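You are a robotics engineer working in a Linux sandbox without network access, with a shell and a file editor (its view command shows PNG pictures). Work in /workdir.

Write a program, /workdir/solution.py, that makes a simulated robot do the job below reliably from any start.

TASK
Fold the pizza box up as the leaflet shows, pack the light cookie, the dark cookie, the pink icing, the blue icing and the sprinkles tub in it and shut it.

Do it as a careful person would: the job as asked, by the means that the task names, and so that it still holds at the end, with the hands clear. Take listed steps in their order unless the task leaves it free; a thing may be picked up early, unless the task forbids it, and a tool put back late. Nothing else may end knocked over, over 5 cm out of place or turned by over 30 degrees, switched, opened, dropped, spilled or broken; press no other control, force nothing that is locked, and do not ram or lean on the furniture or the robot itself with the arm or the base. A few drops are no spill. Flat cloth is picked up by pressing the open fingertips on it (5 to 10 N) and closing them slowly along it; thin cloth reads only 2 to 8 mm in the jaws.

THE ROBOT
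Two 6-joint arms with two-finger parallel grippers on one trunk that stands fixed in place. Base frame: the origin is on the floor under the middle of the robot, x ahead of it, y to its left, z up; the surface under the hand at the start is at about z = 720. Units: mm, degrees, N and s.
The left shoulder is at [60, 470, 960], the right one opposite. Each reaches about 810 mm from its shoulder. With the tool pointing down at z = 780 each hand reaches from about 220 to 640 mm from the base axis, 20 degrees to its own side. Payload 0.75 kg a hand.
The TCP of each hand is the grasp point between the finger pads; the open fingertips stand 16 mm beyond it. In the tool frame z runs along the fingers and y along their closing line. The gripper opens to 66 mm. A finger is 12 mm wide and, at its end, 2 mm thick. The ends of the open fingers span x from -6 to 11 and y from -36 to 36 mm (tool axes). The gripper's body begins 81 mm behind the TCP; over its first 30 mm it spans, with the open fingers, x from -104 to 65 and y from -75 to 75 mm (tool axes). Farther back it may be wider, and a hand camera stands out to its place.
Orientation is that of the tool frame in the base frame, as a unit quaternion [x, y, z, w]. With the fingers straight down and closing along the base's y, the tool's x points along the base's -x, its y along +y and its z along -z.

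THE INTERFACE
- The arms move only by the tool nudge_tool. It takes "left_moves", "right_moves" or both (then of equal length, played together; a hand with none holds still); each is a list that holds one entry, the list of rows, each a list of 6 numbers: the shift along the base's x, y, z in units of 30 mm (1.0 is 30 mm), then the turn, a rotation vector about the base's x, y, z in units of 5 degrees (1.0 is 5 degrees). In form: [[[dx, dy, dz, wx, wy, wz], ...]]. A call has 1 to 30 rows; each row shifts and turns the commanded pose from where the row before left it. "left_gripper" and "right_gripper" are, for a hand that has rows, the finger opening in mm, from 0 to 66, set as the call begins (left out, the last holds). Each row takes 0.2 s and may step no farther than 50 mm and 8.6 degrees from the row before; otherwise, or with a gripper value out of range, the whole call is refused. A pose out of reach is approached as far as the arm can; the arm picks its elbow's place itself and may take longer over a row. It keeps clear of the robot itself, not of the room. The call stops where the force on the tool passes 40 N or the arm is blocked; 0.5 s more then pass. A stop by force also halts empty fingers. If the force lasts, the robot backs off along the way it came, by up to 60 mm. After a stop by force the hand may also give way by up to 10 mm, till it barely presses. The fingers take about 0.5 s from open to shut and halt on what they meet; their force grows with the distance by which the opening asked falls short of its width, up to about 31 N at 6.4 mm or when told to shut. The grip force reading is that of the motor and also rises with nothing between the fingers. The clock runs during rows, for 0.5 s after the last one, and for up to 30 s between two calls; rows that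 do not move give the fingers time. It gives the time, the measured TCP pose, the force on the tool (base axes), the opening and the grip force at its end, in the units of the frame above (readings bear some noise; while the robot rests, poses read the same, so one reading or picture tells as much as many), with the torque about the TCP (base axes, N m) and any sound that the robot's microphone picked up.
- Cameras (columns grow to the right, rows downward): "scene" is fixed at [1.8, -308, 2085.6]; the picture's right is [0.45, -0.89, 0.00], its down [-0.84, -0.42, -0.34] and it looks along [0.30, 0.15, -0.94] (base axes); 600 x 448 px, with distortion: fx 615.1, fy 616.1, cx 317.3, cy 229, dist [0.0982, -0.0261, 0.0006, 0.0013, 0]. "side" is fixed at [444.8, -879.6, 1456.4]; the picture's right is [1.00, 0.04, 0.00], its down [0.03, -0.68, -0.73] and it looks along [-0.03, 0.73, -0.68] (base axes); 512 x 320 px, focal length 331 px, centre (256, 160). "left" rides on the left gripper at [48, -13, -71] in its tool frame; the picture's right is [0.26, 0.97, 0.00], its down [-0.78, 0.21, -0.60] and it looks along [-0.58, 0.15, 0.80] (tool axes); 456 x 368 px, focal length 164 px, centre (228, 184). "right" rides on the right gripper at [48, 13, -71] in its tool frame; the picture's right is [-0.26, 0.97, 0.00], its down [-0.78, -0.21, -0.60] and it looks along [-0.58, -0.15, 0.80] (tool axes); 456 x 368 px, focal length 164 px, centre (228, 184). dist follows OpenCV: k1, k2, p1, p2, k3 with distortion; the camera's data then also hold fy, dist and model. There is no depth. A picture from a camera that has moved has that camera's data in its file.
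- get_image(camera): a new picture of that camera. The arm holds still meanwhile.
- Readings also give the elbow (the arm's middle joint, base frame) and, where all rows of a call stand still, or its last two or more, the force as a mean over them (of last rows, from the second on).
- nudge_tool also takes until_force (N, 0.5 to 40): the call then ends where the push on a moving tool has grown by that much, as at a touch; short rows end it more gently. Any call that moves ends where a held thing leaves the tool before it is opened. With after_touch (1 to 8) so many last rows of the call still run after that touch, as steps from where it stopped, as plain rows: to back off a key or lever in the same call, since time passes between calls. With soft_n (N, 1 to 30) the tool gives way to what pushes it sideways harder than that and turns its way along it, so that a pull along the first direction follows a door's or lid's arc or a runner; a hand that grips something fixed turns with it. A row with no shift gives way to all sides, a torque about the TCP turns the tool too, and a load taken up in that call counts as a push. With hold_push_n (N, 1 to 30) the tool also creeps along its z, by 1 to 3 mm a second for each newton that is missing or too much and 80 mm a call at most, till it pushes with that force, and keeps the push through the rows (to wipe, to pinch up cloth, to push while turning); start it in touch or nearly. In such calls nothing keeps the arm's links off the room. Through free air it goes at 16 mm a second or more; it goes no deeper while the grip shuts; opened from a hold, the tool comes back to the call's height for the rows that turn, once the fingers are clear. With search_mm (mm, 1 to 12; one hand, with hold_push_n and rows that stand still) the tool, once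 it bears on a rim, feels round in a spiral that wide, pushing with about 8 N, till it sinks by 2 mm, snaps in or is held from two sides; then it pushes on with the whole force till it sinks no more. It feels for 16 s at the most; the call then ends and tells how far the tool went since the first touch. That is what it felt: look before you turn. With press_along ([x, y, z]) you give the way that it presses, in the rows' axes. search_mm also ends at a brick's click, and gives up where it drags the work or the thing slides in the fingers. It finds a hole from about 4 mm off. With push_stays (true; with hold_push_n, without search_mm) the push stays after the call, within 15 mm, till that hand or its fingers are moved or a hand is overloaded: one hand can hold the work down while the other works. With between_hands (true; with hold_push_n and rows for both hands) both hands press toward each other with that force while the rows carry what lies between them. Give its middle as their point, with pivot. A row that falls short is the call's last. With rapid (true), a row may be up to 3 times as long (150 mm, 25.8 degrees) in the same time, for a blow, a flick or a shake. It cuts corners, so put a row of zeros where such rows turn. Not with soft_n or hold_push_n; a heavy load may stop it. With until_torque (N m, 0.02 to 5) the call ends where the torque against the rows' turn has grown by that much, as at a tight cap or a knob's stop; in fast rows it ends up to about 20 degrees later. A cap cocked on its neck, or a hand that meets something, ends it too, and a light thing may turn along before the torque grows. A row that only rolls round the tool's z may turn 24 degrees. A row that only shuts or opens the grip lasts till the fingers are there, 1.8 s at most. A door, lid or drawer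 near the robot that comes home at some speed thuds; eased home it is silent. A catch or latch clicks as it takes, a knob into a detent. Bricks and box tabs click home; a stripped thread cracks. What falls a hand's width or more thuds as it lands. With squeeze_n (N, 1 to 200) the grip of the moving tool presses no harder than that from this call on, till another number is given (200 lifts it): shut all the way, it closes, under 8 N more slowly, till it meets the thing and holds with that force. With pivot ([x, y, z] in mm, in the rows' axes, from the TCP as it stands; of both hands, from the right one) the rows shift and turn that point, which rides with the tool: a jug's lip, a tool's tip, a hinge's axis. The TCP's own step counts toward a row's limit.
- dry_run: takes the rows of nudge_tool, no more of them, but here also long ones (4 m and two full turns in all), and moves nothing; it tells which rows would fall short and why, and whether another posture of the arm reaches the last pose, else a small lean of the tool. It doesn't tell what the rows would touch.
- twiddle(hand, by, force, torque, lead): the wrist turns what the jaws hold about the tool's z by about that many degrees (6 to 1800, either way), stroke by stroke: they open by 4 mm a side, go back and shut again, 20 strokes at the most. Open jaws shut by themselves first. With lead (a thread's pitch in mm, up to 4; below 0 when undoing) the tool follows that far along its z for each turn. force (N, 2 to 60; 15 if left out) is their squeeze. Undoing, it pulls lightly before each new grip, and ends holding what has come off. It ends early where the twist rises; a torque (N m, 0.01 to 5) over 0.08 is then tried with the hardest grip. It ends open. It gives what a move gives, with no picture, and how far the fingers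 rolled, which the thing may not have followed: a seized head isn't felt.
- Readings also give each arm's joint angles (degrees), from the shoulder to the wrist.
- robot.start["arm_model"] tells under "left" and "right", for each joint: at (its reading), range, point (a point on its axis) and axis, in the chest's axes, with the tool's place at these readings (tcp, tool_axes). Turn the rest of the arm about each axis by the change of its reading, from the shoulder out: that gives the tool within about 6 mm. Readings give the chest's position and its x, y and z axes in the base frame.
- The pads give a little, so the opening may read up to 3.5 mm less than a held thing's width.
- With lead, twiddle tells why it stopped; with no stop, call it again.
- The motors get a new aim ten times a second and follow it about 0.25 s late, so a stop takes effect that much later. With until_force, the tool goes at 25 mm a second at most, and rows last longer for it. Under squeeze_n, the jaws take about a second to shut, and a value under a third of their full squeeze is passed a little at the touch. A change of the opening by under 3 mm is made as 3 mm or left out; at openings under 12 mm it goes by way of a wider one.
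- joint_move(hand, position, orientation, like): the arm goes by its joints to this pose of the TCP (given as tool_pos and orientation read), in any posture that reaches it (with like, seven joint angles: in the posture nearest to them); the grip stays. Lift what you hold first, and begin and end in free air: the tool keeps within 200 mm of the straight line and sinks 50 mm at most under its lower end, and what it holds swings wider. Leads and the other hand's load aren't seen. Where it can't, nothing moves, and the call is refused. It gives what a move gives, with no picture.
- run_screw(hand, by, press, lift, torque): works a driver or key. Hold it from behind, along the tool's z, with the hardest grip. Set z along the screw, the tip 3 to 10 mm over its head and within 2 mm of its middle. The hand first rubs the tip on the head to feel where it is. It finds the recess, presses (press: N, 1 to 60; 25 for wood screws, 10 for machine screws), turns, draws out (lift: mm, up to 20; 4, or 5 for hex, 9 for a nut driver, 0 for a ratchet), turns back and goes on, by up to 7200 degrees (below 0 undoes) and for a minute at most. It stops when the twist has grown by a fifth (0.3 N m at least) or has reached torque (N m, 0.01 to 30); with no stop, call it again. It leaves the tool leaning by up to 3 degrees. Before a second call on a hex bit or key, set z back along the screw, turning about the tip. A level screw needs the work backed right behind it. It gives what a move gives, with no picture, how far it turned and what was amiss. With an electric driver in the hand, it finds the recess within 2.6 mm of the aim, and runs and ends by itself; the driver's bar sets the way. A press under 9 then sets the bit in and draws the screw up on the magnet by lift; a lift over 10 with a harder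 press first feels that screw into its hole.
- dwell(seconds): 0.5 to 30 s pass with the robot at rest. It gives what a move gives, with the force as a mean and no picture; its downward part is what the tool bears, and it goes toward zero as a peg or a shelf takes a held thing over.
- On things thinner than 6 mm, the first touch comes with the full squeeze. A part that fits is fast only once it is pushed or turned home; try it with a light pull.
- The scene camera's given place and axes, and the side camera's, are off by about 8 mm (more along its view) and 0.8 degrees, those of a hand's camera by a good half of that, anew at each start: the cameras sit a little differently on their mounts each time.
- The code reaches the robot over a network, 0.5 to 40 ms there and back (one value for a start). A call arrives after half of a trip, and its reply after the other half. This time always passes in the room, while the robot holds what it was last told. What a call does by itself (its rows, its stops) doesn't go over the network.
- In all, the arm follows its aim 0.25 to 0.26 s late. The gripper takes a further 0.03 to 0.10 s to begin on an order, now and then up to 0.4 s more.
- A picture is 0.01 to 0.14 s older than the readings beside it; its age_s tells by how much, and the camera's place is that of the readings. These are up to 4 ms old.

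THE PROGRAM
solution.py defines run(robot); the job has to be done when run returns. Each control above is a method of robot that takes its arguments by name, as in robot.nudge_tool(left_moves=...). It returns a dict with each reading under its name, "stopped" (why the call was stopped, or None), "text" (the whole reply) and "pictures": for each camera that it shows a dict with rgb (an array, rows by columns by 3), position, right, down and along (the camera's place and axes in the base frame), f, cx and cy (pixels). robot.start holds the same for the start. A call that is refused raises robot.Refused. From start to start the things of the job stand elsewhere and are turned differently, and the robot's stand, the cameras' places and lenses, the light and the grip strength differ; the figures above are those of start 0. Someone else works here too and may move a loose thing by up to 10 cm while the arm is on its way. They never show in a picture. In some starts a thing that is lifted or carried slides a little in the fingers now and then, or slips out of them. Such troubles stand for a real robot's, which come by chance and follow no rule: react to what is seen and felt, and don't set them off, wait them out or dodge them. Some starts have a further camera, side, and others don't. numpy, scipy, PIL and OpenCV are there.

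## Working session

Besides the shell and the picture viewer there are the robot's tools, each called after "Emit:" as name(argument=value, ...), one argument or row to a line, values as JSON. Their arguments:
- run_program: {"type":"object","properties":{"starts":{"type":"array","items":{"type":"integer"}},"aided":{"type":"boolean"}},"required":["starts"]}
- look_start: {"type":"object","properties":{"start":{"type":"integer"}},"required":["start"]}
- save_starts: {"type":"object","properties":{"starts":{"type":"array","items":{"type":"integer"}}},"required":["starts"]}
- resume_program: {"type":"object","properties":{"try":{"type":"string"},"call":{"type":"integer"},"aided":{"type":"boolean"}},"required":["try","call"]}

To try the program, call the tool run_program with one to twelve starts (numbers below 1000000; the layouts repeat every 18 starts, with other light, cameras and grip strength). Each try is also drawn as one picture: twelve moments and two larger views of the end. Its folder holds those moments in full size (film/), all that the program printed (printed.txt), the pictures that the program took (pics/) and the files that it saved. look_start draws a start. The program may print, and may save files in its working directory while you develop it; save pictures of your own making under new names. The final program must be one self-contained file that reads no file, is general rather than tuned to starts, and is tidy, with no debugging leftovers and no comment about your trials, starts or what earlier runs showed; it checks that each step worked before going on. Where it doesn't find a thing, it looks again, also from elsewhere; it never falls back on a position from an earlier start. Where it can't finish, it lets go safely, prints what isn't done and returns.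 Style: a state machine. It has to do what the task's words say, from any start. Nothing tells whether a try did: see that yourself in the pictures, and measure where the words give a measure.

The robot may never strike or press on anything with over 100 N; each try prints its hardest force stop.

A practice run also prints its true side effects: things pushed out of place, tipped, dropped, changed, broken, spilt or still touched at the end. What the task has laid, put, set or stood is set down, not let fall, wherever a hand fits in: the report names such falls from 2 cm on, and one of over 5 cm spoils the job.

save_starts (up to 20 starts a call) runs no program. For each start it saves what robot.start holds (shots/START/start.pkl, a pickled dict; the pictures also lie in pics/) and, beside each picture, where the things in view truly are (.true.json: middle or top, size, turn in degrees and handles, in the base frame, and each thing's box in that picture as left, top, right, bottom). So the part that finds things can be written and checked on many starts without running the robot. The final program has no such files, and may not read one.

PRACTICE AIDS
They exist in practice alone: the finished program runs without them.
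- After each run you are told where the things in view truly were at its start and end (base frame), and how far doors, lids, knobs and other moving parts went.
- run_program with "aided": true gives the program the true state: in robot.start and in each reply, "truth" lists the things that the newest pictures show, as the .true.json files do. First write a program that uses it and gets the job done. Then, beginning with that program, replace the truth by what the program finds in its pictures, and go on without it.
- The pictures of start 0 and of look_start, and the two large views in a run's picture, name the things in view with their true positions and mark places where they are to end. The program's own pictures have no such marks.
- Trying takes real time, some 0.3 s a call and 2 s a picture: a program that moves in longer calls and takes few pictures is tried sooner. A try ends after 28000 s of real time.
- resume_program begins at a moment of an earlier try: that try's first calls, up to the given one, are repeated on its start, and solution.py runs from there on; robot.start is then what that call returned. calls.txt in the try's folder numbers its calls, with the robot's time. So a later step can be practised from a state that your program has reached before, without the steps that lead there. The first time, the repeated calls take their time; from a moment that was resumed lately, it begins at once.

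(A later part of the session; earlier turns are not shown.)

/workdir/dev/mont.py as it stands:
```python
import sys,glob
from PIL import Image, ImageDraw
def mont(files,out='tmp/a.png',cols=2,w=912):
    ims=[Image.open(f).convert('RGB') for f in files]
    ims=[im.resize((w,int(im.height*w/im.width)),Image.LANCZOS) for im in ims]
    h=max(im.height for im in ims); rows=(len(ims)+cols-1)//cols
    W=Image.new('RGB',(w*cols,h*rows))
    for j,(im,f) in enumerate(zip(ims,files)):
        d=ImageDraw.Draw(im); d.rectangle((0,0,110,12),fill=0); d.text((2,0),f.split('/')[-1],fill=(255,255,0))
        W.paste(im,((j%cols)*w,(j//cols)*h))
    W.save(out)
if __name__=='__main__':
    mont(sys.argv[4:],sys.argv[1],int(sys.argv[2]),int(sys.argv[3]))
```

```bash
cd /workdir; cat > dev/arm0.py <<'E'
import numpy as np, pickle
from scipy.spatial.transform import Rotation as Rot
np.set_printoptions(suppress=True, precision=1, linewidth=220)
A = lambda *a: np.array(a, float)
X, Y, Z = np.eye(3)
def rv(*v): return Rot.from_rotvec(np.radians(np.ravel(v))).as_matrix()
def logv(R): return np.degrees(Rot.from_matrix(R).as_rotvec())
def unit(v): return v / np.linalg.norm(v)
SH = {'left': A(60, 470, 960), 'right': A(60, -470, 960)}
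def Rx(a): c,s=np.cos(np.radians(a)),np.sin(np.radians(a)); return np.array([[1,0,0],[0,c,-s],[0,s,c]])
def Ry(a): c,s=np.cos(np.radians(a)),np.sin(np.radians(a)); return np.array([[c,0,s],[0,1,0],[-s,0,c]])
def Rz(a): c,s=np.cos(np.radians(a)),np.sin(np.radians(a)); return np.array([[c,-s,0],[s,c,0],[0,0,1]])
TM=np.array([[0,0,1],[0,1,0],[-1,0,0.]])
DOWN = np.diag([-1., 1., -1.])
def joints(h,r):
    q=np.delete(A(*r[h+'_joint angles']),2)
    return q*(A(1,1,1,1,1,1) if h=='right' else A(-1,1,1,-1,1,-1))
def fk(h,q,full=False):
    R1=Rz(q[0]); R2=R1@Ry(q[1]); e=SH[h]+R2@A(59.62,0,299.98); R3=R2@Ry(q[2]-90); w=e+R3@A(300,0,0); R4=R3@Rx(q[3]); R5=R4@Ry(q[4]); R6=R5@Rx(q[5])
    p=w+199.8*R6[:,0]
    if full: return p,R6@TM,[SH[h],SH[h],e,w,w,w],[R1[:,2],R2[:,1],R3[:,1],R4[:,0],R5[:,1],R6[:,0]]
    return p,R6@TM
def grav(h,q):
    p,R,O,ax=fk(h,q,True); g=A(0,0,-9.81)/1000
    ms=[(1,0.8,(O[1]*0.3+O[2]*0.7)),(2,0.8,O[2]*0.65+O[3]*0.35),(3,0.32,O[2]*0.15+O[3]*0.85),(4,0.41,O[3]+50*ax[5]),(5,0.45,O[3]+110*ax[5]-12*R[:,0])]
    return A(*[sum(np.cross(c-O[j],m*g)@ax[j] for k,m,c in ms if k>=j) for j in range(6)])
def jac(h,q,at):
    p,R,O,ax=fk(h,q,True)
    return np.array([np.cross(ax[j],at-O[j]) for j in range(6)]).T/1000
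def ik(h, p, R):
    w = p - 199.8 * R[:, 2] - SH[h]
    q1 = np.degrees(np.arctan2(w[1], w[0])); r = np.hypot(w[0], w[1]); d = np.hypot(r, w[2])
    a, b = 305.85, 300.
    if d > a + b: return None
    el = np.arctan2(w[2], r) + np.arccos((a * a + d * d - b * b) / (2 * a * d))
    q2 = 90 - np.degrees(el) - 11.24
    pitch = -np.degrees(np.arctan2(w[2] - a * np.sin(el), r - a * np.cos(el)))
    M = (Rz(q1) @ Ry(pitch)).T @ R @ TM.T
    q4, q5, q6 = np.degrees([np.arctan2(M[1, 0], -M[2, 0]), np.arccos(np.clip(M[0, 0], -1, 1)), np.arctan2(M[0, 1], M[0, 2])])
    return A(q1, q2, pitch + 90 - q2, q4, q5, q6)
LO, HI = A(-170, -100, 5, -170, 12, -172), A(170, 67, 170, 170, 123, 172)
def margin(h, p, R):
    q = ik(h, p, R)
    return -99 if q is None else min((q - LO).min(), (HI - q).min())
SAG = A(0, .15, .13, .45, .45, 0)
GIVE = A(1.33, .22, .25, .74, 1.54, 5.5)
class Arm:
    def __init__(s, robot, h, off=np.zeros(6)):
        s.r, s.h, s.off, s.last = robot, h, A(*off), robot.start
        s.way = np.zeros(6); s.q = joints(h, s.last); s.push = np.zeros(3); s.trim = np.zeros(6)
        s.cmd = fk(h, s.feed(s.q, s.way, s.push)); s.gap = s.last[h + '_finger_gap']; s.log = []
    def feed(s, q, way, push):
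        g = grav(s.h, q); p, R = fk(s.h, q)
        return q - SAG * g + A(.18, .45 + .085 * abs(g[1]), .55, .22, .3, .25) * way + GIVE * (push @ jac(s.h, q, p + 16 * R[:, 2])) + s.trim
    def pose(s): return fk(s.h, joints(s.h, s.last) + s.off)
    def aim(s): return fk(s.h, s.q + s.off)
    def tip(s, side=0):
        p, R = s.pose(); return p + R @ A(4, side * s.last[s.h + '_finger_gap'] / 2, 16)
    def solve(s, p, R):
        assert margin(s.h, p, R) > -3, (p, ik(s.h, p, R))
        return ik(s.h, p, R) - s.off
    def jump(s, p, R):
        q = s.solve(p, R); s.way = np.sign(q - s.q); s.q = q; s.push = np.zeros(3); s.trim[:] = 0
        s.cmd = fk(s.h, s.feed(q, s.way, s.push))
        s.last = s.r.joint_move(hand=s.h, position=s.cmd[0].tolist(), orientation=Rot.from_matrix(s.cmd[1]).as_quat().tolist())
    def rows(s, qs, pushes):
        out = []
        for q, f in zip(qs, pushes):
            s.way = np.clip(s.way + (q - s.q) / .05, -1, 1); s.q = q; s.push = f
            p, R = fk(s.h, s.feed(q, s.way, f))
            d, w = p - s.cmd[0], logv(R @ s.cmd[1].T)
            n = int(max(np.linalg.norm(d) / 49, np.linalg.norm(w) / 8.5)) + 1
            out += [np.r_[d / 30 / n, w / 5 / n].tolist()] * n; s.cmd = (p, R)
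        return out
    def send(s, rows, grip=None, **kw):
        if grip is not None: kw[s.h + '_gripper'] = s.gap = grip
        for k in range(0, len(rows), 30):
            s.last = s.r.nudge_tool(**kw, **{s.h + '_moves': [rows[k:k + 30]]})
            if s.last['stopped'] or 'short' in s.last['text']: print('STOP', s.last['text'][:300])
            if s.last['stopped']:
                s.q = joints(s.h, s.last); s.cmd = fk(s.h, s.q); break
        return s.last
    def follow(s, poses, push=None, **kw):
        f = s.push if push is None else A(*push); n = len(poses)
        return s.send(s.rows([s.solve(*P) for P in poses], [s.push + (f - s.push) * (k + 1) / n for k in range(n)]), **kw)
    def line(s, p, R=None, step=25, turn=6, about=A(4, 0, 16), **kw):
        p0, R0 = s.aim(); R = R0 if R is None else R; w = logv(R @ R0.T); a, b = p0 + R0 @ about, p + R @ about
        n = int(max(np.linalg.norm(b - a) / step, np.linalg.norm(w) / turn)) + 1
        ts = list(np.arange(1, n + 1) / n)
        if n > 1: ts[-1:] = [1 - .35 / n, 1 - .08 / n, 1]
        return s.follow([(a + (b - a) * t - rv(w * t) @ R0 @ about, rv(w * t) @ R0) for t in ts], **kw)
    def shift(s, d, **kw): return s.line(s.aim()[0] + d, **kw)
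    def grip(s, g, n=1, **kw): return s.send([[0.] * 6] * n, grip=g, **kw)
    def settle(s, tol=.12, tries=3):
        for k in range(tries):
            e = s.q - joints(s.h, s.last); on = abs(e) > tol * A(1, 1, 1, 2, 2, 4)
            if not on.any(): break
            s.trim += np.where(on & (np.sign(e) == np.sign(s.way)), .8 * e, 0); s.way = np.where(on, np.sign(e), s.way)
            s.send(s.rows([s.q], [s.push]))
    def show(s, tag=''):
        p, R = s.pose(); p0, R0 = s.aim(); r = s.last; h = s.h
        print(tag, h[0], 'tip', s.tip(), 'err', p + 16 * R[:, 2] - p0 - 16 * R0[:, 2], logv(R @ R0.T), 'F', r[h + '_ft_force'], 'gap', r[h + '_finger_gap'], r[h + '_finger_force'], r.get('sound') or '', boxtext(r))
    def pic(s, *cams):
        for c in cams: s.log.append((s.last, s.r.get_image(camera=c)))
def truth(r): return {t['name']: t for t in r.get('truth', [])}
def boxtext(r):
    T = truth(r)
    if 'pizza box' not in T: return ''
    b = T['pizza box']
    return f"| {b['centre']} {b['yaw']} t{b['tilt']} " + ' '.join(f"{''.join(w[0] for w in n[10:].split())}={t['now']}" for n, t in T.items() if 'now' in t and abs(t['now']) > 0.5)
def boxpose(r):
    b = truth(r)['pizza box']; return A(b['centre'][0], b['centre'][1], 720), Rz(b['yaw'])
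def tool(y, z):
    z = unit(z); y = unit(y - z * (y @ z)); return np.c_[np.cross(y, z), y, z]
def at(p, R, y=0): return p - R @ A(4, y, 16), R
OFF13 = {'right': [-0.71,-0.61,0.51,2.88,-0.52,1.05], 'left': [1.8,-1.27,1.65,-4.29,-0.07,-1.84]}
E
cat > dev/e1.py <<'E'
def run(robot):
    R_ = Arm(robot, 'right', OFF13['right']); L_ = Arm(robot, 'left', OFF13['left'])
    L_.jump(A(350, 330, 1000), DOWN); R_.jump(A(420, -560, 950), DOWN); R_.pic('scene', 'side')
    R_.grip(66); c, B = boxpose(R_.last); print(c, B)
    a = R_
    R = tool(B[:, 0], -Z)
    if margin('right', *at(c, R)) < 0: R = tool(-B[:, 0], -Z)
    a.jump(*at(c + 80 * Z, R)); a.show(); a.line(*at(c + 12 * Z, R)); a.show(); a.settle(); a.show()
    rec = []
    for k in range(10):
        a.shift(-1.5 * Z); a.show(k)
    a.pic('right', 'side')
    for k in range(6):
        a.shift(-3 * Z); a.show(k); a.grip(66, 4); a.show('   '); rec.append((a.cmd, a.last))
    for d in (X, -X, -X, X, Y, -Y, -Y, Y):
        for k in range(2):
            a.shift(6 * d); a.show(d); rec.append((a.cmd, a.last))
    for k in range(9):
        a.shift(3 * Z); a.show(k); rec.append((a.cmd, a.last))
    pickle.dump(rec, open('log.pkl', 'wb'))
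E
cat dev/arm0.py dev/e1.py > solution.py
```

```text
(no output)
```

Emit:
run_program(
  starts=[13],
  aided=true,
)

```text
start 13: the program ran to its end; ended at 48 s after 59 calls; force stops 1, the hardest at 40 N; side effects: none; picture: runs/007_start13/film.png
truly, at the start (base frame, mm): pizza box middle [358.0, -161.0, 721.0], turned -180.0 degrees; light cookie middle [331.0, 256.0, 732.0], turned -92.0 degrees; pizza box inside top [358.0, -163.0, 723.0], turned -180.0 degrees; dark cookie middle [341.0, 179.0, 732.0], turned -72.0 degrees; pink icing middle [418.0, 253.0, 735.0], turned -92.0 degrees; blue icing middle [426.0, 176.0, 735.0], turned -92.0 degrees; sprinkles tub middle [500.0, 212.0, 735.0], turned -92.0 degrees; pizza box right front ear middle [242.0, -39.0, 721.0], turned to -0.0 degrees (shut 90.0, open 0.0); pizza box front wall middle [358.0, -40.0, 721.0], turned to -0.0 degrees (shut 90.0, open 0.0); pizza box wall top middle [358.0, -13.0, 721.0], turned to -0.0 degrees (shut 90.0, open 0.0); pizza box inner wall middle [358.0, 14.0, 721.0], turned to 0.0 degrees (shut 90.0, open 0.0); pizza box right side middle [243.0, -162.0, 721.0], turned to 0.0 degrees (shut 90.0, open 0.0); teal party tray middle [412.0, 215.0, 725.0], turned -92.0 degrees; pizza box left front ear middle [473.0, -38.0, 721.0], turned to -0.0 degrees (shut 90.0, open 0.0); pizza box left side middle [474.0, -161.0, 721.0], turned to 0.0 degrees (shut 90.0, open 0.0); pizza box right back ear middle [243.0, -282.0, 721.0], turned to 0.0 degrees (shut 90.0, open 0.0)
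truly, at the end (base frame, mm): pizza box middle [360.0, -159.0, 721.0], turned -180.0 degrees; light cookie middle [331.0, 256.0, 732.0], turned -92.0 degrees; pizza box inside top [360.0, -160.0, 723.0], turned -180.0 degrees; dark cookie middle [341.0, 179.0, 732.0], turned -72.0 degrees; pink icing middle [418.0, 253.0, 735.0], turned -92.0 degrees; blue icing middle [426.0, 176.0, 735.0], turned -92.0 degrees; sprinkles tub middle [500.0, 212.0, 735.0], turned -92.0 degrees; pizza box front wall middle [360.0, -38.0, 722.0], turned to 0.0 degrees (shut 90.0, open 0.0); pizza box left side middle [476.0, -158.0, 722.0], turned to 0.0 degrees (shut 90.0, open 0.0); pizza box right side middle [245.0, -159.0, 722.0], turned to 0.0 degrees (shut 90.0, open 0.0); pizza box back wall middle [361.0, -279.0, 721.0], turned to 0.0 degrees (shut 90.0, open 0.0); pizza box wall top middle [360.0, -11.0, 722.0], turned to -0.0 degrees (shut 90.0, open 0.0); pizza box left front ear middle [475.0, -36.0, 722.0], turned to 0.0 degrees (shut 90.0, open 0.0); pizza box inner wall middle [360.0, 16.0, 722.0], turned to -0.0 degrees (shut 90.0, open 0.0); pizza box right front ear middle [244.0, -37.0, 722.0], turned to 0.0 degrees (shut 90.0, open 0.0); pizza box left back ear middle [476.0, -278.0, 722.0], turned to 0.0 degrees (shut 90.0, open 0.0)
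truly, parts that move: pizza box right front ear turns from 90 (shut) to 0 (open) degrees: -0 at the start, -0 to -0 on the way, 0 at the end; pizza box front wall turns from 90 (shut) to 0 (open) degrees: -0 at the start, -0 to -0 on the way, 0 at the end; pizza box wall top turns from 90 (shut) to 0 (open) degrees: -0 at the start, -0 to -0 on the way, -0 at the end; pizza box inner wall turns from 90 (shut) to 0 (open) degrees: 0 at the start, 0 to 0 on the way, -0 at the end; pizza box right side turns from 90 (shut) to 0 (open) degrees: 0 at the start, 0 to 0 on the way, 0 at the end; pizza box left front ear turns from 90 (shut) to 0 (open) degrees: -0 at the start, -0 to -0 on the way, 0 at the end; pizza box left side turns from 90 (shut) to 0 (open) degrees: 0 at the start, 0 to 0 on the way, 0 at the end; pizza box right back ear turns from 90 (shut) to 0 (open) degrees: 0 at the start, 0 to 0 on the way, 0 at the end
3 4.4 8.4] [ 1. -1. -0.] F [-11.8, -10.7, 4.0] gap 66.0 0.1  | [360.0, -159.0, 721.0] -180.0 t0 
[0. 1. 0.] r tip [ 368.2 -144.9  726.8] err [4.3 5.3 8.5] [ 0.9 -0.9  0.2] F [-10.3, -11.2, 3.9] gap 66.0 0.1  | [360.0, -159.0, 721.0] -180.0 t0 
[0. 1. 0.] r tip [ 368.3 -139.   727.7] err [4.4 5.2 9.4] [ 1.  -0.9  0.2] F [-10.1, -12.9, 4.3] gap 66.0 0.1  | [360.0, -159.0, 721.0] -180.0 t0 
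[-0. -1. -0.] r tip [ 368.  -143.7  727.2] err [4.  6.6 8.9] [ 1.1 -0.9  0. ] F [11.2, 13.8, -7.1] gap 66.0 0.1  | [360.0, -159.0, 721.0] -180.0 t0 
[-0. -1. -0.] r tip [ 368.1 -149.2  727.4] err [4.2 7.  9.1] [ 1.  -0.8  0. ] F [10.4, 13.6, -8.1] gap 66.0 0.1  | [360.0, -159.0, 721.0] -180.0 t0 
[-0. -1. -0.] r tip [ 368.7 -155.4  727.6] err [4.8 6.8 9.3] [ 1.  -0.9  0. ] F [11.2, 12.7, -7.6] gap 66.0 0.0  | [360.0, -159.0, 721.0] -180.0 t0 
[-0. -1. -0.] r tip [ 368.4 -161.2  728.3] err [ 4.5  7.  10. ] [ 1.1 -1.   0. ] F [10.7, 12.4, -8.2] gap 66.0 0.0  | [360.0, -159.0, 721.0] -180.0 t0 
[0. 1. 0.] r tip [ 368.  -156.2  727.4] err [4.1 6.  9.1] [ 1.3 -0.9  0.2] F [-9.6, -11.4, 3.9] gap 66.0 0.0  | [360.0, -159.0, 721.0] -180.0 t0 
[0. 1. 0.] r tip [ 367.4 -150.7  726.7] err [3.5 5.5 8.4] [ 1.  -0.8  0.1] F [-11.2, -11.7, 3.1] gap 66.0 0.1  | [360.0, -159.0, 721.0] -180.0 t0 
0 r tip [ 367.6 -150.2  729.3] err [3.7 6.  8.1] [ 1.1 -0.8 -0. ] F [6.7, 7.5, -7.3] gap 66.0 0.0  | [360.0, -159.0, 721.0] -180.0 t0 
1 r tip [ 367.9 -149.8  732.9] err [4.  6.4 8.6] [ 1.4 -1.  -0. ] F [10.2, 11.6, -9.6] gap 66.0 0.0  | [360.0, -159.0, 721.0] -180.0 t0 
2 r tip [ 367.2 -151.6  735.9] err [3.3 4.6 8.7] [ 1.  -1.  -0.1] F [6.6, 7.1, -9.5] gap 66.0 0.0  | [360.0, -159.0, 721.0] -180.0 t0 
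3 r tip [ 366.8 -151.7  739. ] err [2.9 4.5 8.7] [ 1.  -0.8 -0.1] F [6.0, 7.3, -9.3] gap 66.0 0.1  | [360.0, -159.0, 721.0] -180.0 t0 
4 r tip [ 366.4 -151.7  740.5] err [2.5 4.5 7.3] [ 1.  -0.7 -0.1] F [5.5, 5.6, -9.5] gap 66.0 0.1  | [360.0, -159.0, 721.0] -180.0 t0 
5 r tip [ 366.6 -151.5  744.3] err [2.7 4.7 8.1] [ 1.  -0.8  0.1] F [5.8, 8.2, -8.6] gap 66.0 0.1  | [360.0, -159.0, 721.0] -180.0 t0 
6 r tip [ 366.1 -152.   747.8] err [2.2 4.2 8.5] [ 1.  -0.7  0.1] F [4.9, 6.5, -8.4] gap 66.0 0.0  | [360.0, -159.0, 721.0] -180.0 t0 
7 r tip [ 366.1 -152.   750.8] err [2.2 4.2 8.6] [ 1.  -0.7  0.1] F [5.2, 5.5, -8.9] gap 66.0 0.0  | [360.0, -159.0, 721.0] -180.0 t0 
8 r tip [ 365.8 -152.3  753.1] err [1.9 3.9 7.9] [ 0.9 -0.7  0.1] F [4.9, 3.6, -7.9] gap 66.0 0.1  | [360.0, -159.0, 721.0] -180.0 t0
```

```bash
cd /workdir; head -46 runs/007_start13/printed.txt | cut -c1-330; python3 dev/mont.py tmp/a.png 2 800 runs/007_start13/pics/*right.png runs/007_start13/pics/*side.png
```

```text
[ 358. -161.  720.] [[-1.  0.  0.]
 [-0. -1.  0.]
 [ 0.  0.  1.]]
 r tip [ 358.5 -160.6  799.8] err [ 0.5  0.4 -0.2] [-0.2 -0.1 -0.2] F [-9.4, -10.2, 2.3] gap 66.0 0.0  | [358.0, -161.0, 721.0] -180.0 t0 
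 r tip [ 355.5 -162.8  730.2] err [-2.5 -1.8 -1.9] [-0.4  0.4  0.5] F [-5.0, -5.8, 4.9] gap 66.0 0.1  | [358.0, -161.0, 721.0] -180.0 t0 
 r tip [ 359.1 -160.5  731.5] err [ 1.1  0.5 -0.4] [0.2 0.  0.2] F [9.6, 10.3, -8.9] gap 66.0 0.1  | [358.0, -161.0, 721.0] -180.0 t0 
0 r tip [ 359.5 -161.5  731.2] err [ 1.5 -0.5  0.7] [ 0.1 -0.   0.2] F [-0.1, -0.8, 5.6] gap 66.0 0.1  | [358.0, -161.0, 721.0] -180.0 t0 
1 r tip [ 358.7 -162.3  728.9] err [ 0.7 -1.3 -0.1] [-0.1  0.2  0.2] F [-3.1, -4.1, 6.1] gap 66.0 0.2  | [358.0, -161.0, 721.0] -180.0 t0 
2 r tip [ 358.6 -162.4  727. ] err [ 0.6 -1.4 -0.5] [-0.2  0.2  0.2] F [-7.7, -7.5, 5.5] gap 66.0 0.2  | [358.0, -161.0, 721.0] -180.0 t0 
3 r tip [ 360.  -160.6  725.5] err [ 2.   0.4 -0.5] [ 0.3 -0.1  0. ] F [-3.3, -3.5, 5.9] gap 66.0 0.0  | [358.0, -161.0, 721.0] -180.0 t0 
4 r tip [ 359.4 -161.2  724. ] err [ 1.4 -0.2 -0.5] [0.2 0.  0.1] F [-8.8, -8.7, 4.3] gap 66.0 0.1  | [358.0, -161.0, 722.0] -180.0 t0 
5 r tip [ 361.5 -159.1  724.2] err [3.5 1.9 1.3] [ 0.4 -0.2  0.1] F [-11.1, -10.5, 5.0] gap 66.0 0.1  | [359.0, -161.0, 721.0] -180.0 t0 
6 r tip [ 362.3 -158.3  724.2] err [4.2 2.7 2.8] [ 0.5 -0.3  0.2] F [-12.6, -11.5, 8.6] gap 66.0 0.0  | [359.0, -161.0, 721.0] -180.0 t0 
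7 r tip [ 362.  -158.5  724.2] err [4.  2.4 4.3] [ 0.4 -0.2  0.2] F [-8.8, -8.4, 11.6] gap 66.0 0.0  | [359.0, -160.0, 721.0] -180.0 t0 
8 r tip [ 362.5 -158.   724.5] err [4.5 3.  6.1] [ 0.5 -0.3  0.2] F [-10.9, -10.7, 14.2] gap 65.8 0.0  | [359.0, -160.0, 721.0] -180.0 t0 
9 r tip [ 362.5 -158.   723.8] err [4.5 3.  6.9] [ 0.5 -0.3  0.1] F [-12.5, -12.6, 18.2] gap 65.8 0.0  | [359.0, -160.0, 721.0] -180.0 t0 
0 r tip [ 362.9 -157.3  724.1] err [ 4.8  3.7 10.2] [ 0.6 -0.3  0.3] F [-14.7, -14.6, 21.8] gap 66.0 0.1  | [359.0, -160.0, 721.0] -180.0 t0 
    r tip [ 363.4 -156.7  724.5] err [ 5.3  4.2 10.6] [ 0.6 -0.4  0.4] F [-12.6, -14.2, 22.6] gap 66.0 0.2  | [360.0, -160.0, 721.0] -180.0 t0 
1 r tip [ 363.4 -156.7  724.5] err [ 5.3  4.2 13.6] [ 0.6 -0.4  0.4] F [-11.9, -13.6, 26.0] gap 66.0 0.4  | [360.0, -160.0, 721.0] -180.0 t0 
    r tip [ 363.1 -157.   723.7] err [ 5.1  3.9 12.8] [ 0.6 -0.3  0.5] F [-11.6, -12.9, 27.0] gap 66.0 0.1  | [360.0, -159.0, 721.0] -180.0 t0 
2 r tip [ 363.6 -156.5  724.1] err [ 5.6  4.5 16.2] [ 0.6 -0.4  0.5] F [-10.5, -11.3, 32.1] gap 66.0 0.5  | [360.0, -159.0, 721.0] -180.0 t0 
    r tip [ 363.9 -156.2  724.1] err [ 5.8  4.8 16.2] [ 0.7 -0.4  0.6] F [-10.7, -10.8, 31.5] gap 66.0 0.4  | [360.0, -159.0, 721.0] -180.0 t0 
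STOP clock: 24.4
left_tool_pos: [360.1, 332.1, 1002.1]
left_orientation: [0.04, 0.999, 0.031, 0.019]
left_ft_force: [4.2, -1.2, 3.1]
left_moment: [0.09, 0.3, 0.0]
left_finger_gap: 66.0
left_finger_force: 0.1
left_joint angles: [27.2, -4.6, 0.0, 106.7, -4.2, 77.6, 23.5]
left_elbow: [91.1, 454.1, 1264.0]
r
3 r tip [ 363.9 -156.2  724.4] err [-0.  0.  0.] [0. 0. 0.] F [-4.0, -5.2, -0.4] gap 66.0 0.0  | [360.0, -159.0, 721.0] -180.0 t0 
    r tip [ 363.5 -156.3  724.1] err [-0.4 -0.1 -0.4] [0.  0.  0.1] F [5.1, 4.7, -0.2] gap 66.0 0.0  | [360.0, -159.0, 721.0] -180.0 t0 
4 r tip [ 368.3 -152.   726.6] err [4.4 4.2 5.2] [ 0.8 -0.6  0.1] F [-7.8, -8.3, 3.9] gap 66.0 0.1  | [361.0, -159.0, 722.0] -180.0 t0 
    r tip [ 369.3 -151.   727. ] err [5.4 5.3 5.6] [ 1.  -0.8  0.1] F [-5.7, -5.1, 2.6] gap 66.0 0.1  | [361.0, -159.0, 722.0] -180.0 t0 
5 r tip [ 369.8 -150.4  726.3] err [5.9 5.8 7.9] [ 1.2 -0.9  0.1] F [-8.3, -8.3, 5.2] gap 66.0 0.1  | [361.0, -159.0, 722.0] -180.0 t0 
    r tip [ 370.6 -149.6  726.6] err [6.7 6.6 8.3] [ 1.3 -1.1  0.1] F [-7.6, -7.4, 5.4] gap 66.0 0.1  | [361.0, -159.0, 722.0] -180.0 t0 
[1. 0. 0.] r tip [ 376.  -149.8  727.1] err [6.1 6.4 8.8] [ 1.2 -1.   0.1] F [-11.0, -10.6, 3.8] gap 66.0 0.0  | [361.0, -159.0, 722.0] -180.0 t0 
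[1. 0. 0.] r tip [ 382.6 -149.8  727.3] err [6.7 6.4 8.9] [ 1.2 -1.   0.1] F [-12.5, -11.0, 4.8] gap 66.0 0.1  | [361.0, -159.0, 722.0] -180.0 t0 
[-1. -0. -0.] r tip [ 375.8 -149.6  727.1] err [5.9 6.6 8.8] [ 1.2 -0.9  0.2] F [11.6, 11.7, -7.3] gap 66.0 0.0  | [360.0, -159.0, 721.0] -180.0 t0 
[-1. -0. -0.] r tip [ 370.4 -149.9  727.8] err [6.5 6.4 9.5] [ 1.3 -1.1 -0. ] F [11.5, 12.1, -7.9] gap 66.0 0.0  | [360.0, -159.0, 721.0] -180.0 t0 
[-1. -0. -0.] r tip [ 363.4 -149.7  727.7] err [5.5 6.5 9.4] [ 1.3 -1.1  0.1] F [11.7, 12.9, -7.5] gap 66.0 0.1  | [360.0, -159.0, 721.0] -180.0 t0 
[-1. -0. -0.] r tip [ 357.9 -150.3  727.2] err [6.  5.9 8.8] [ 1.2 -1.1 -0. ] F [11.2, 11.9, -8.0] gap 66.0 0.0  | [360.0, -159.0, 721.0] -180.0 t0 
[1. 0. 0.] r tip [ 362.5 -151.   727. ] err [4.6 5.2 8.7] [ 1.1 -1.  -0. ] F [-11.2, -11.4, 2.3] gap 66.0 0.1  | [360.0, -159.0, 721.0] -180.0 t0 
[1. 0. 0.] r tip [ 369.2 -151.8  726.7] err [5.3 4.4 8.4] [ 1. -1. -0.] F [-11.8, -10.7, 4.0] gap 66.0 0.1  | [360.0, -159.0, 721.0] -180.0 t0 
```

View /workdir/tmp/a.png

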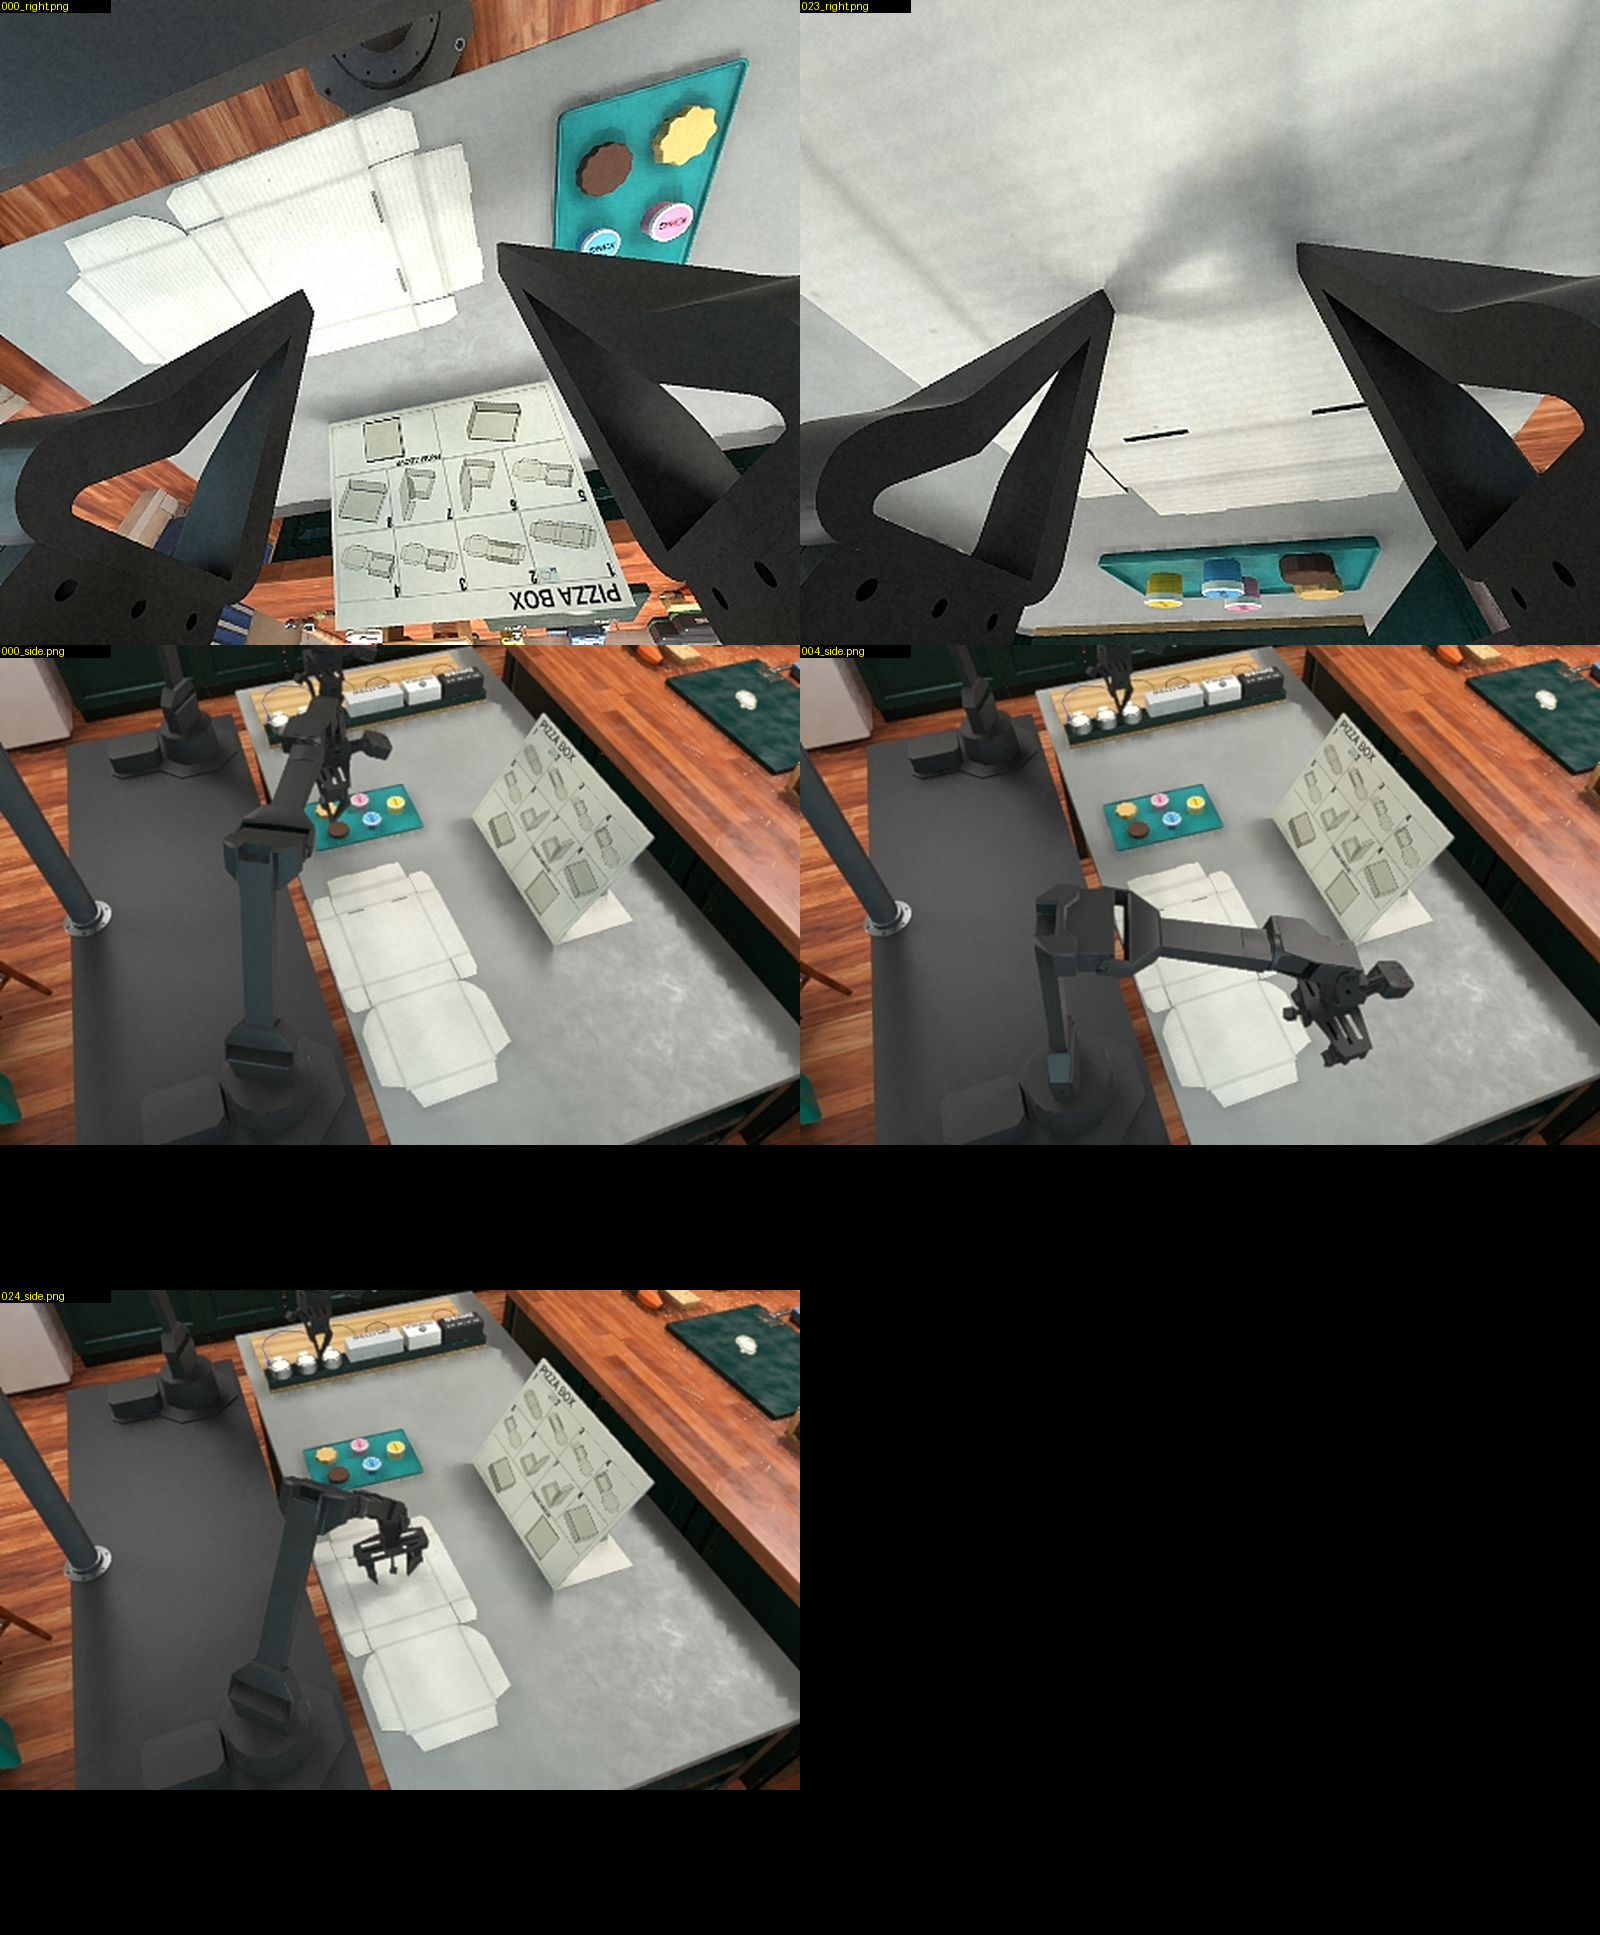

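```bash
cd /workdir; python3 - <<'E'
s=open('dev/arm0.py').read()
s=s.replace('''def joints(h,r):
    q=np.delete(A(*r[h+'_joint angles']),2)
    return q*(A(1,1,1,1,1,1) if h=='right' else A(-1,1,1,-1,1,-1))''','''def joints(h,r):
    return ik(h, A(*r[h+'_tool_pos']), Rot.from_quat(r[h+'_orientation']).as_matrix())''')
s=s.replace("GIVE = A(1.33, .22, .25, .74, 1.54, 5.5)","GIVE = A(.6, .1, .11, .35, .5, 2.)")
s=s.replace("print('STOP', s.last['text'][:300])","print('STOP', s.last['stopped'], s.last['text'][-300:])")
open('dev/arm0.py','w').write(s)
E
cat > dev/e2.py <<'E'
def run(robot):
    a = Arm(robot, 'right', OFF13['right']); L_ = Arm(robot, 'left', OFF13['left'])
    L_.jump(A(350, 330, 1000), DOWN); a.jump(A(420, -560, 950), DOWN); a.pic('scene', 'side')
    a.grip(66); c, B = boxpose(a.last)
    for sg in (1, -1):
        c, B = boxpose(a.last)
        out = B[:, 0] * sg
        def ori(phi, s):
            return tool(s * out, -Z * np.cos(np.radians(phi)) + out * np.sin(np.radians(phi)))
        P = c + out * 79 + 3 * Z
        s = max((1, -1), key=lambda s: min(margin('right', *at(P, ori(f, s))) for f in (0, 40, -40)))
        print('s', s, [margin('right', *at(P, ori(f, s))) for f in (0, 40, -40)])
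        a.grip(66)
        a.jump(*at(P + 60 * Z, ori(-2.6, s), -s * 33)); a.line(*at(P + 4 * Z, ori(-2.6, s), -s * 33)); a.settle(); a.show()
        a.line(*at(P, ori(-2.6, s), -s * 33), push=-6 * Z); a.show(); a.pic('right')
        a.grip(40, 5, squeeze_n=6); a.show(); a.pic('right')
        for phi in range(0, 45, 4):
            g = a.last['right_finger_gap']
            a.line(*at(P, ori(phi, s), -s * g / 2)); a.show(phi)
            if phi % 12 == 0: a.pic('right', 'side')
        a.grip(66, 3); a.show(); a.shift(60 * Z, push=0 * Z); a.show(); a.pic('right', 'side')
E
cat dev/arm0.py dev/e2.py > solution.py
```

```text
(no output)
```

Emit:
run_program(
  starts=[13],
  aided=true,
)

```text
start 13: the program crashed; ended at 44 s after 60 calls; force stops 0; side effects: kit box is still touched; kit box left side is still touched; picture: runs/008_start13/film.png
truly, at the start (base frame, mm): pizza box middle [358.0, -161.0, 721.0], turned -180.0 degrees; light cookie middle [331.0, 256.0, 732.0], turned -92.0 degrees; pizza box inside top [358.0, -163.0, 723.0], turned -180.0 degrees; dark cookie middle [341.0, 179.0, 732.0], turned -72.0 degrees; pink icing middle [418.0, 253.0, 735.0], turned -92.0 degrees; blue icing middle [426.0, 176.0, 735.0], turned -92.0 degrees; sprinkles tub middle [500.0, 212.0, 735.0], turned -92.0 degrees; pizza box right front ear middle [242.0, -39.0, 721.0], turned to -0.0 degrees (shut 90.0, open 0.0); pizza box front wall middle [358.0, -40.0, 721.0], turned to -0.0 degrees (shut 90.0, open 0.0); pizza box wall top middle [358.0, -13.0, 721.0], turned to -0.0 degrees (shut 90.0, open 0.0); pizza box inner wall middle [358.0, 14.0, 721.0], turned to 0.0 degrees (shut 90.0, open 0.0); pizza box right side middle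 [243.0, -162.0, 721.0], turned to 0.0 degrees (shut 90.0, open 0.0); teal party tray middle [412.0, 215.0, 725.0], turned -92.0 degrees; pizza box left front ear middle [473.0, -38.0, 721.0], turned to -0.0 degrees (shut 90.0, open 0.0); pizza box left side middle [474.0, -161.0, 721.0], turned to 0.0 degrees (shut 90.0, open 0.0); pizza box right back ear middle [243.0, -282.0, 721.0], turned to 0.0 degrees (shut 90.0, open 0.0)
truly, at the end (base frame, mm): pizza box middle [348.0, -161.0, 721.0], turned -179.0 degrees; light cookie middle [331.0, 256.0, 732.0], turned -92.0 degrees; pizza box inside top [348.0, -163.0, 723.0], turned -179.0 degrees; dark cookie middle [341.0, 179.0, 732.0], turned -72.0 degrees; pink icing middle [418.0, 253.0, 735.0], turned -92.0 degrees; blue icing middle [426.0, 176.0, 735.0], turned -92.0 degrees; sprinkles tub middle [500.0, 212.0, 735.0], turned -92.0 degrees; pizza box left side middle [464.0, -159.0, 722.0], turned to 0.3 degrees (shut 90.0, open 0.0); pizza box left back ear middle [466.0, -279.0, 722.0], turned to 0.0 degrees (shut 90.0, open 0.0); pizza box left front ear middle [461.0, -36.0, 722.0], turned to 0.1 degrees (shut 90.0, open 0.0); pizza box back wall middle [351.0, -282.0, 722.0], turned to 0.0 degrees (shut 90.0, open 0.0); pizza box front wall middle [345.0, -40.0, 722.0], turned to 0.1 degrees (shut 90.0, open 0.0); pizza box wall top middle [345.0, -13.0, 722.0], turned to 0.0 degrees (shut 90.0, open 0.0); pizza box inner wall middle [344.0, 14.0, 722.0], turned to 0.0 degrees (shut 90.0, open 0.0); pizza box right side middle [233.0, -164.0, 722.0], turned to 0.1 degrees (shut 90.0, open 0.0); pizza box left lid wing middle [459.0, -398.0, 722.0], turned to 0.0 degrees (shut 90.0, open 0.0)
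truly, parts that move: pizza box right front ear turns from 90 (shut) to 0 (open) degrees: -0 at the start, -0 to -0 on the way, 0 at the end; pizza box front wall turns from 90 (shut) to 0 (open) degrees: -0 at the start, -0 to 0.1 on the way, 0.1 at the end; pizza box wall top turns from 90 (shut) to 0 (open) degrees: -0 at the start, -0 to -0 on the way, 0 at the end; pizza box inner wall turns from 90 (shut) to 0 (open) degrees: 0 at the start, 0 to 0 on the way, 0 at the end; pizza box right side turns from 90 (shut) to 0 (open) degrees: 0 at the start, 0 to 0.1 on the way, 0.1 at the end; pizza box left front ear turns from 90 (shut) to 0 (open) degrees: -0 at the start, -0 to 0.1 on the way, 0.1 at the end; pizza box left side turns from 90 (shut) to 0 (open) degrees: 0 at the start, 0 to 1.4 on the way, 0.3 at the end; pizza box right back ear turns from 90 (shut) to 0 (open) degrees: 0 at the start, 0 to 0 on the way, 0 at the end
11866115013), np.float64(18.341923050826395), -99]
 r tip [ 473.2 -161.5  724.4] err [ 0.3 -0.5 -1.1] [-0.1 -0.1  0.4] F [4.5, 3.9, 3.9] gap 66.0 0.1  | [361.0, -161.0, 722.0] -180.0 t0 
 r tip [ 473.1 -161.8  723.6] err [ 0.1 -0.8  2.1] [-0.2 -0.1  0.2] F [-12.5, -10.4, 11.9] gap 65.5 0.1  | [361.0, -161.0, 722.0] -180.0 t0 
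 r tip [ 473.8 -160.5  723.8] err [0.9 0.5 2.3] [-0.1 -0.2  0.5] F [-9.0, -7.9, 13.4] gap 56.6 6.6  | [362.0, -160.0, 721.0] -180.0 t0 
0 r tip [ 471.5 -160.7  724.9] err [3.2 0.3 1.9] [-0.1 -0.5  0.1] F [15.8, 10.6, -4.3] gap 47.3 0.2  | [356.0, -160.0, 721.0] -179.0 t0 ls=1.4
4 r tip [ 467.1 -160.9  726.3] err [3.5 0.1 1.6] [ 0.2 -0.1  0. ] F [16.8, 11.5, -3.9] gap 41.3 0.0  | [350.0, -161.0, 721.0] -179.0 t0 
8 r tip [ 463.4 -161.2  727.8] err [ 3.  -0.2  2. ] [ 0.  -0.1 -0. ] F [14.9, 10.9, -4.9] gap 41.3 0.1  | [348.0, -161.0, 721.0] -179.0 t0 
12 r tip [ 463.1 -161.4  729.3] err [ 2.9 -0.4  2. ] [-0.1 -0.1 -0.2] F [14.4, 10.1, -4.5] gap 41.3 0.0  | [348.0, -161.0, 721.0] -179.0 t0 
16 r tip [ 461.8 -161.3  730.6] err [ 1.9 -0.3  1.9] [ 0.  -0.1 -0.2] F [13.9, 10.1, -4.0] gap 41.3 0.0  | [348.0, -161.0, 721.0] -179.0 t0 
20 r tip [ 461.2 -161.4  732.2] err [ 1.8 -0.4  2.1] [0. 0. 0.] F [11.8, 10.2, -3.1] gap 41.5 0.1  | [348.0, -161.0, 721.0] -179.0 t0 
24 r tip [ 460.1 -161.1  733.2] err [ 1.1 -0.1  1.7] [ 0.1 -0.  -0.1] F [11.2, 10.3, -5.3] gap 41.3 0.1  | [348.0, -161.0, 721.0] -179.0 t0 
Traceback (most recent call last):
  File "solution.py", line 134, in run
    a.line(*at(P, ori(phi, s), -s * g / 2)); a.show(phi)
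    ~~~~~~^^^^^^^^^^^^^^^^^^^^^^^^^^^^^^^^^
  File "solution.py", line 90, in line
    return s.follow([(a + (b - a) * t - rv(w * t) @ R0 @ about, rv(w * t) @ R0) for t in ts], **kw)
           ~~~~~~~~^^^^^^^^^^^^^^^^^^^^^^^^^^^^^^^^^^^^^^^^^^^^^^^^^^^^^^^^^^^^^^^^^^^^^^^^^^^^^^^^
  File "solution.py", line 84, in follow
    return s.send(s.rows([s.solve(*P) for P in poses], [s.push + (f - s.push) * (k + 1) / n for k in range(n)]), **kw)
                          ~~~~~~~^^^^
  File "solution.py", line 59, in solve
    assert margin(s.h, p, R) > -3, (p, ik(s.h, p, R))
           ^^^^^^^^^^^^^^^^^^^^^^
AssertionError: (array([ 450.7, -165. ,  746.8]), array([ 45.8,  39.1, 101.6, -47.7,  27.1, 176.5]))
```

```bash
cd /workdir; head -18 runs/008_start13/printed.txt | cut -c1-230; ls runs/008_start13/pics/*.png; python3 dev/mont.py tmp/a.png 3 600 $(ls runs/008_start13/pics/*right.png | tail -n +2| head -12)
```

```text
s -1 [np.float64(22.436925568631928), np.float64(17.4243763063011), np.float64(26.898905719041238)]
STOP None t hand out of reach, approached as far as the arm can: row 2 (row 2: the arm would meet the robot's body; short by 12.0 mm and 0.0 degrees)
right joints allow a turn about the tool's z of: [20.0, -10.0]
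chest position: [0.0, 0.3, 960.2]
chest axes: [[1.0, 0.0, 0.0], [0.0, 1.0, 0.0], [0.0, 0.0, 1.0]]
STOP None t hand out of reach, approached as far as the arm can: row 1 (row 1: the arm would meet the robot's body; short by 26.0 mm and 0.0 degrees)
right joints allow a turn about the tool's z of: [20.0, -10.0]
chest position: [0.0, 0.3, 960.2]
chest axes: [[1.0, 0.0, 0.0], [0.0, 1.0, 0.0], [0.0, 0.0, 1.0]]
STOP None t hand out of reach, approached as far as the arm can: row 1 (row 1: the arm would meet the robot's body; short by 23.0 mm and 0.0 degrees)
right joints allow a turn about the tool's z of: [20.0, -10.0]
chest position: [0.0, 0.3, 960.2]
chest axes: [[1.0, 0.0, 0.0], [0.0, 1.0, 0.0], [0.0, 0.0, 1.0]]
STOP None t hand out of reach, approached as far as the arm can: row 1 (row 1: the arm would meet the robot's body; short by 23.0 mm and 0.0 degrees)
right joints allow a turn about the tool's z of: [20.0, -10.0]
chest position: [0.0, 0.3, 960.2]
chest axes: [[1.0, 0.0, 0.0], [0.0, 1.0, 0.0], [0.0, 0.0, 1.0]]
 r tip [ 244.3 -161.8  754.2] err [-1.7 -0.8 28.7] [-0.2 -0.   0.1] F [-0.8, -2.7, 3.5] gap 66.0 0.1  | [358.0, -161.0, 721.0] -180.0 t0 
runs/008_start13/pics/000_left.png
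runs/008_start13/pics/000_right.png
runs/008_start13/pics/000_scene.png
runs/008_start13/pics/000_side.png
runs/008_start13/pics/003_scene.png
runs/008_start13/pics/004_side.png
runs/008_start13/pics/014_right.png
runs/008_start13/pics/017_right.png
runs/008_start13/pics/019_right.png
runs/008_start13/pics/020_side.png
runs/008_start13/pics/024_right.png
runs/008_start13/pics/025_side.png
runs/008_start13/pics/030_right.png
runs/008_start13/pics/031_side.png
runs/008_start13/pics/035_right.png
runs/008_start13/pics/036_side.png
runs/008_start13/pics/042_right.png
runs/008_start13/pics/043_side.png
runs/008_start13/pics/050_right.png
runs/008_start13/pics/053_right.png
runs/008_start13/pics/055_right.png
runs/008_start13/pics/056_side.png
runs/008_start13/pics/060_right.png
runs/008_start13/pics/061_side.png
runs/008_start13/pics/066_right.png
runs/008_start13/pics/067_side.png
```

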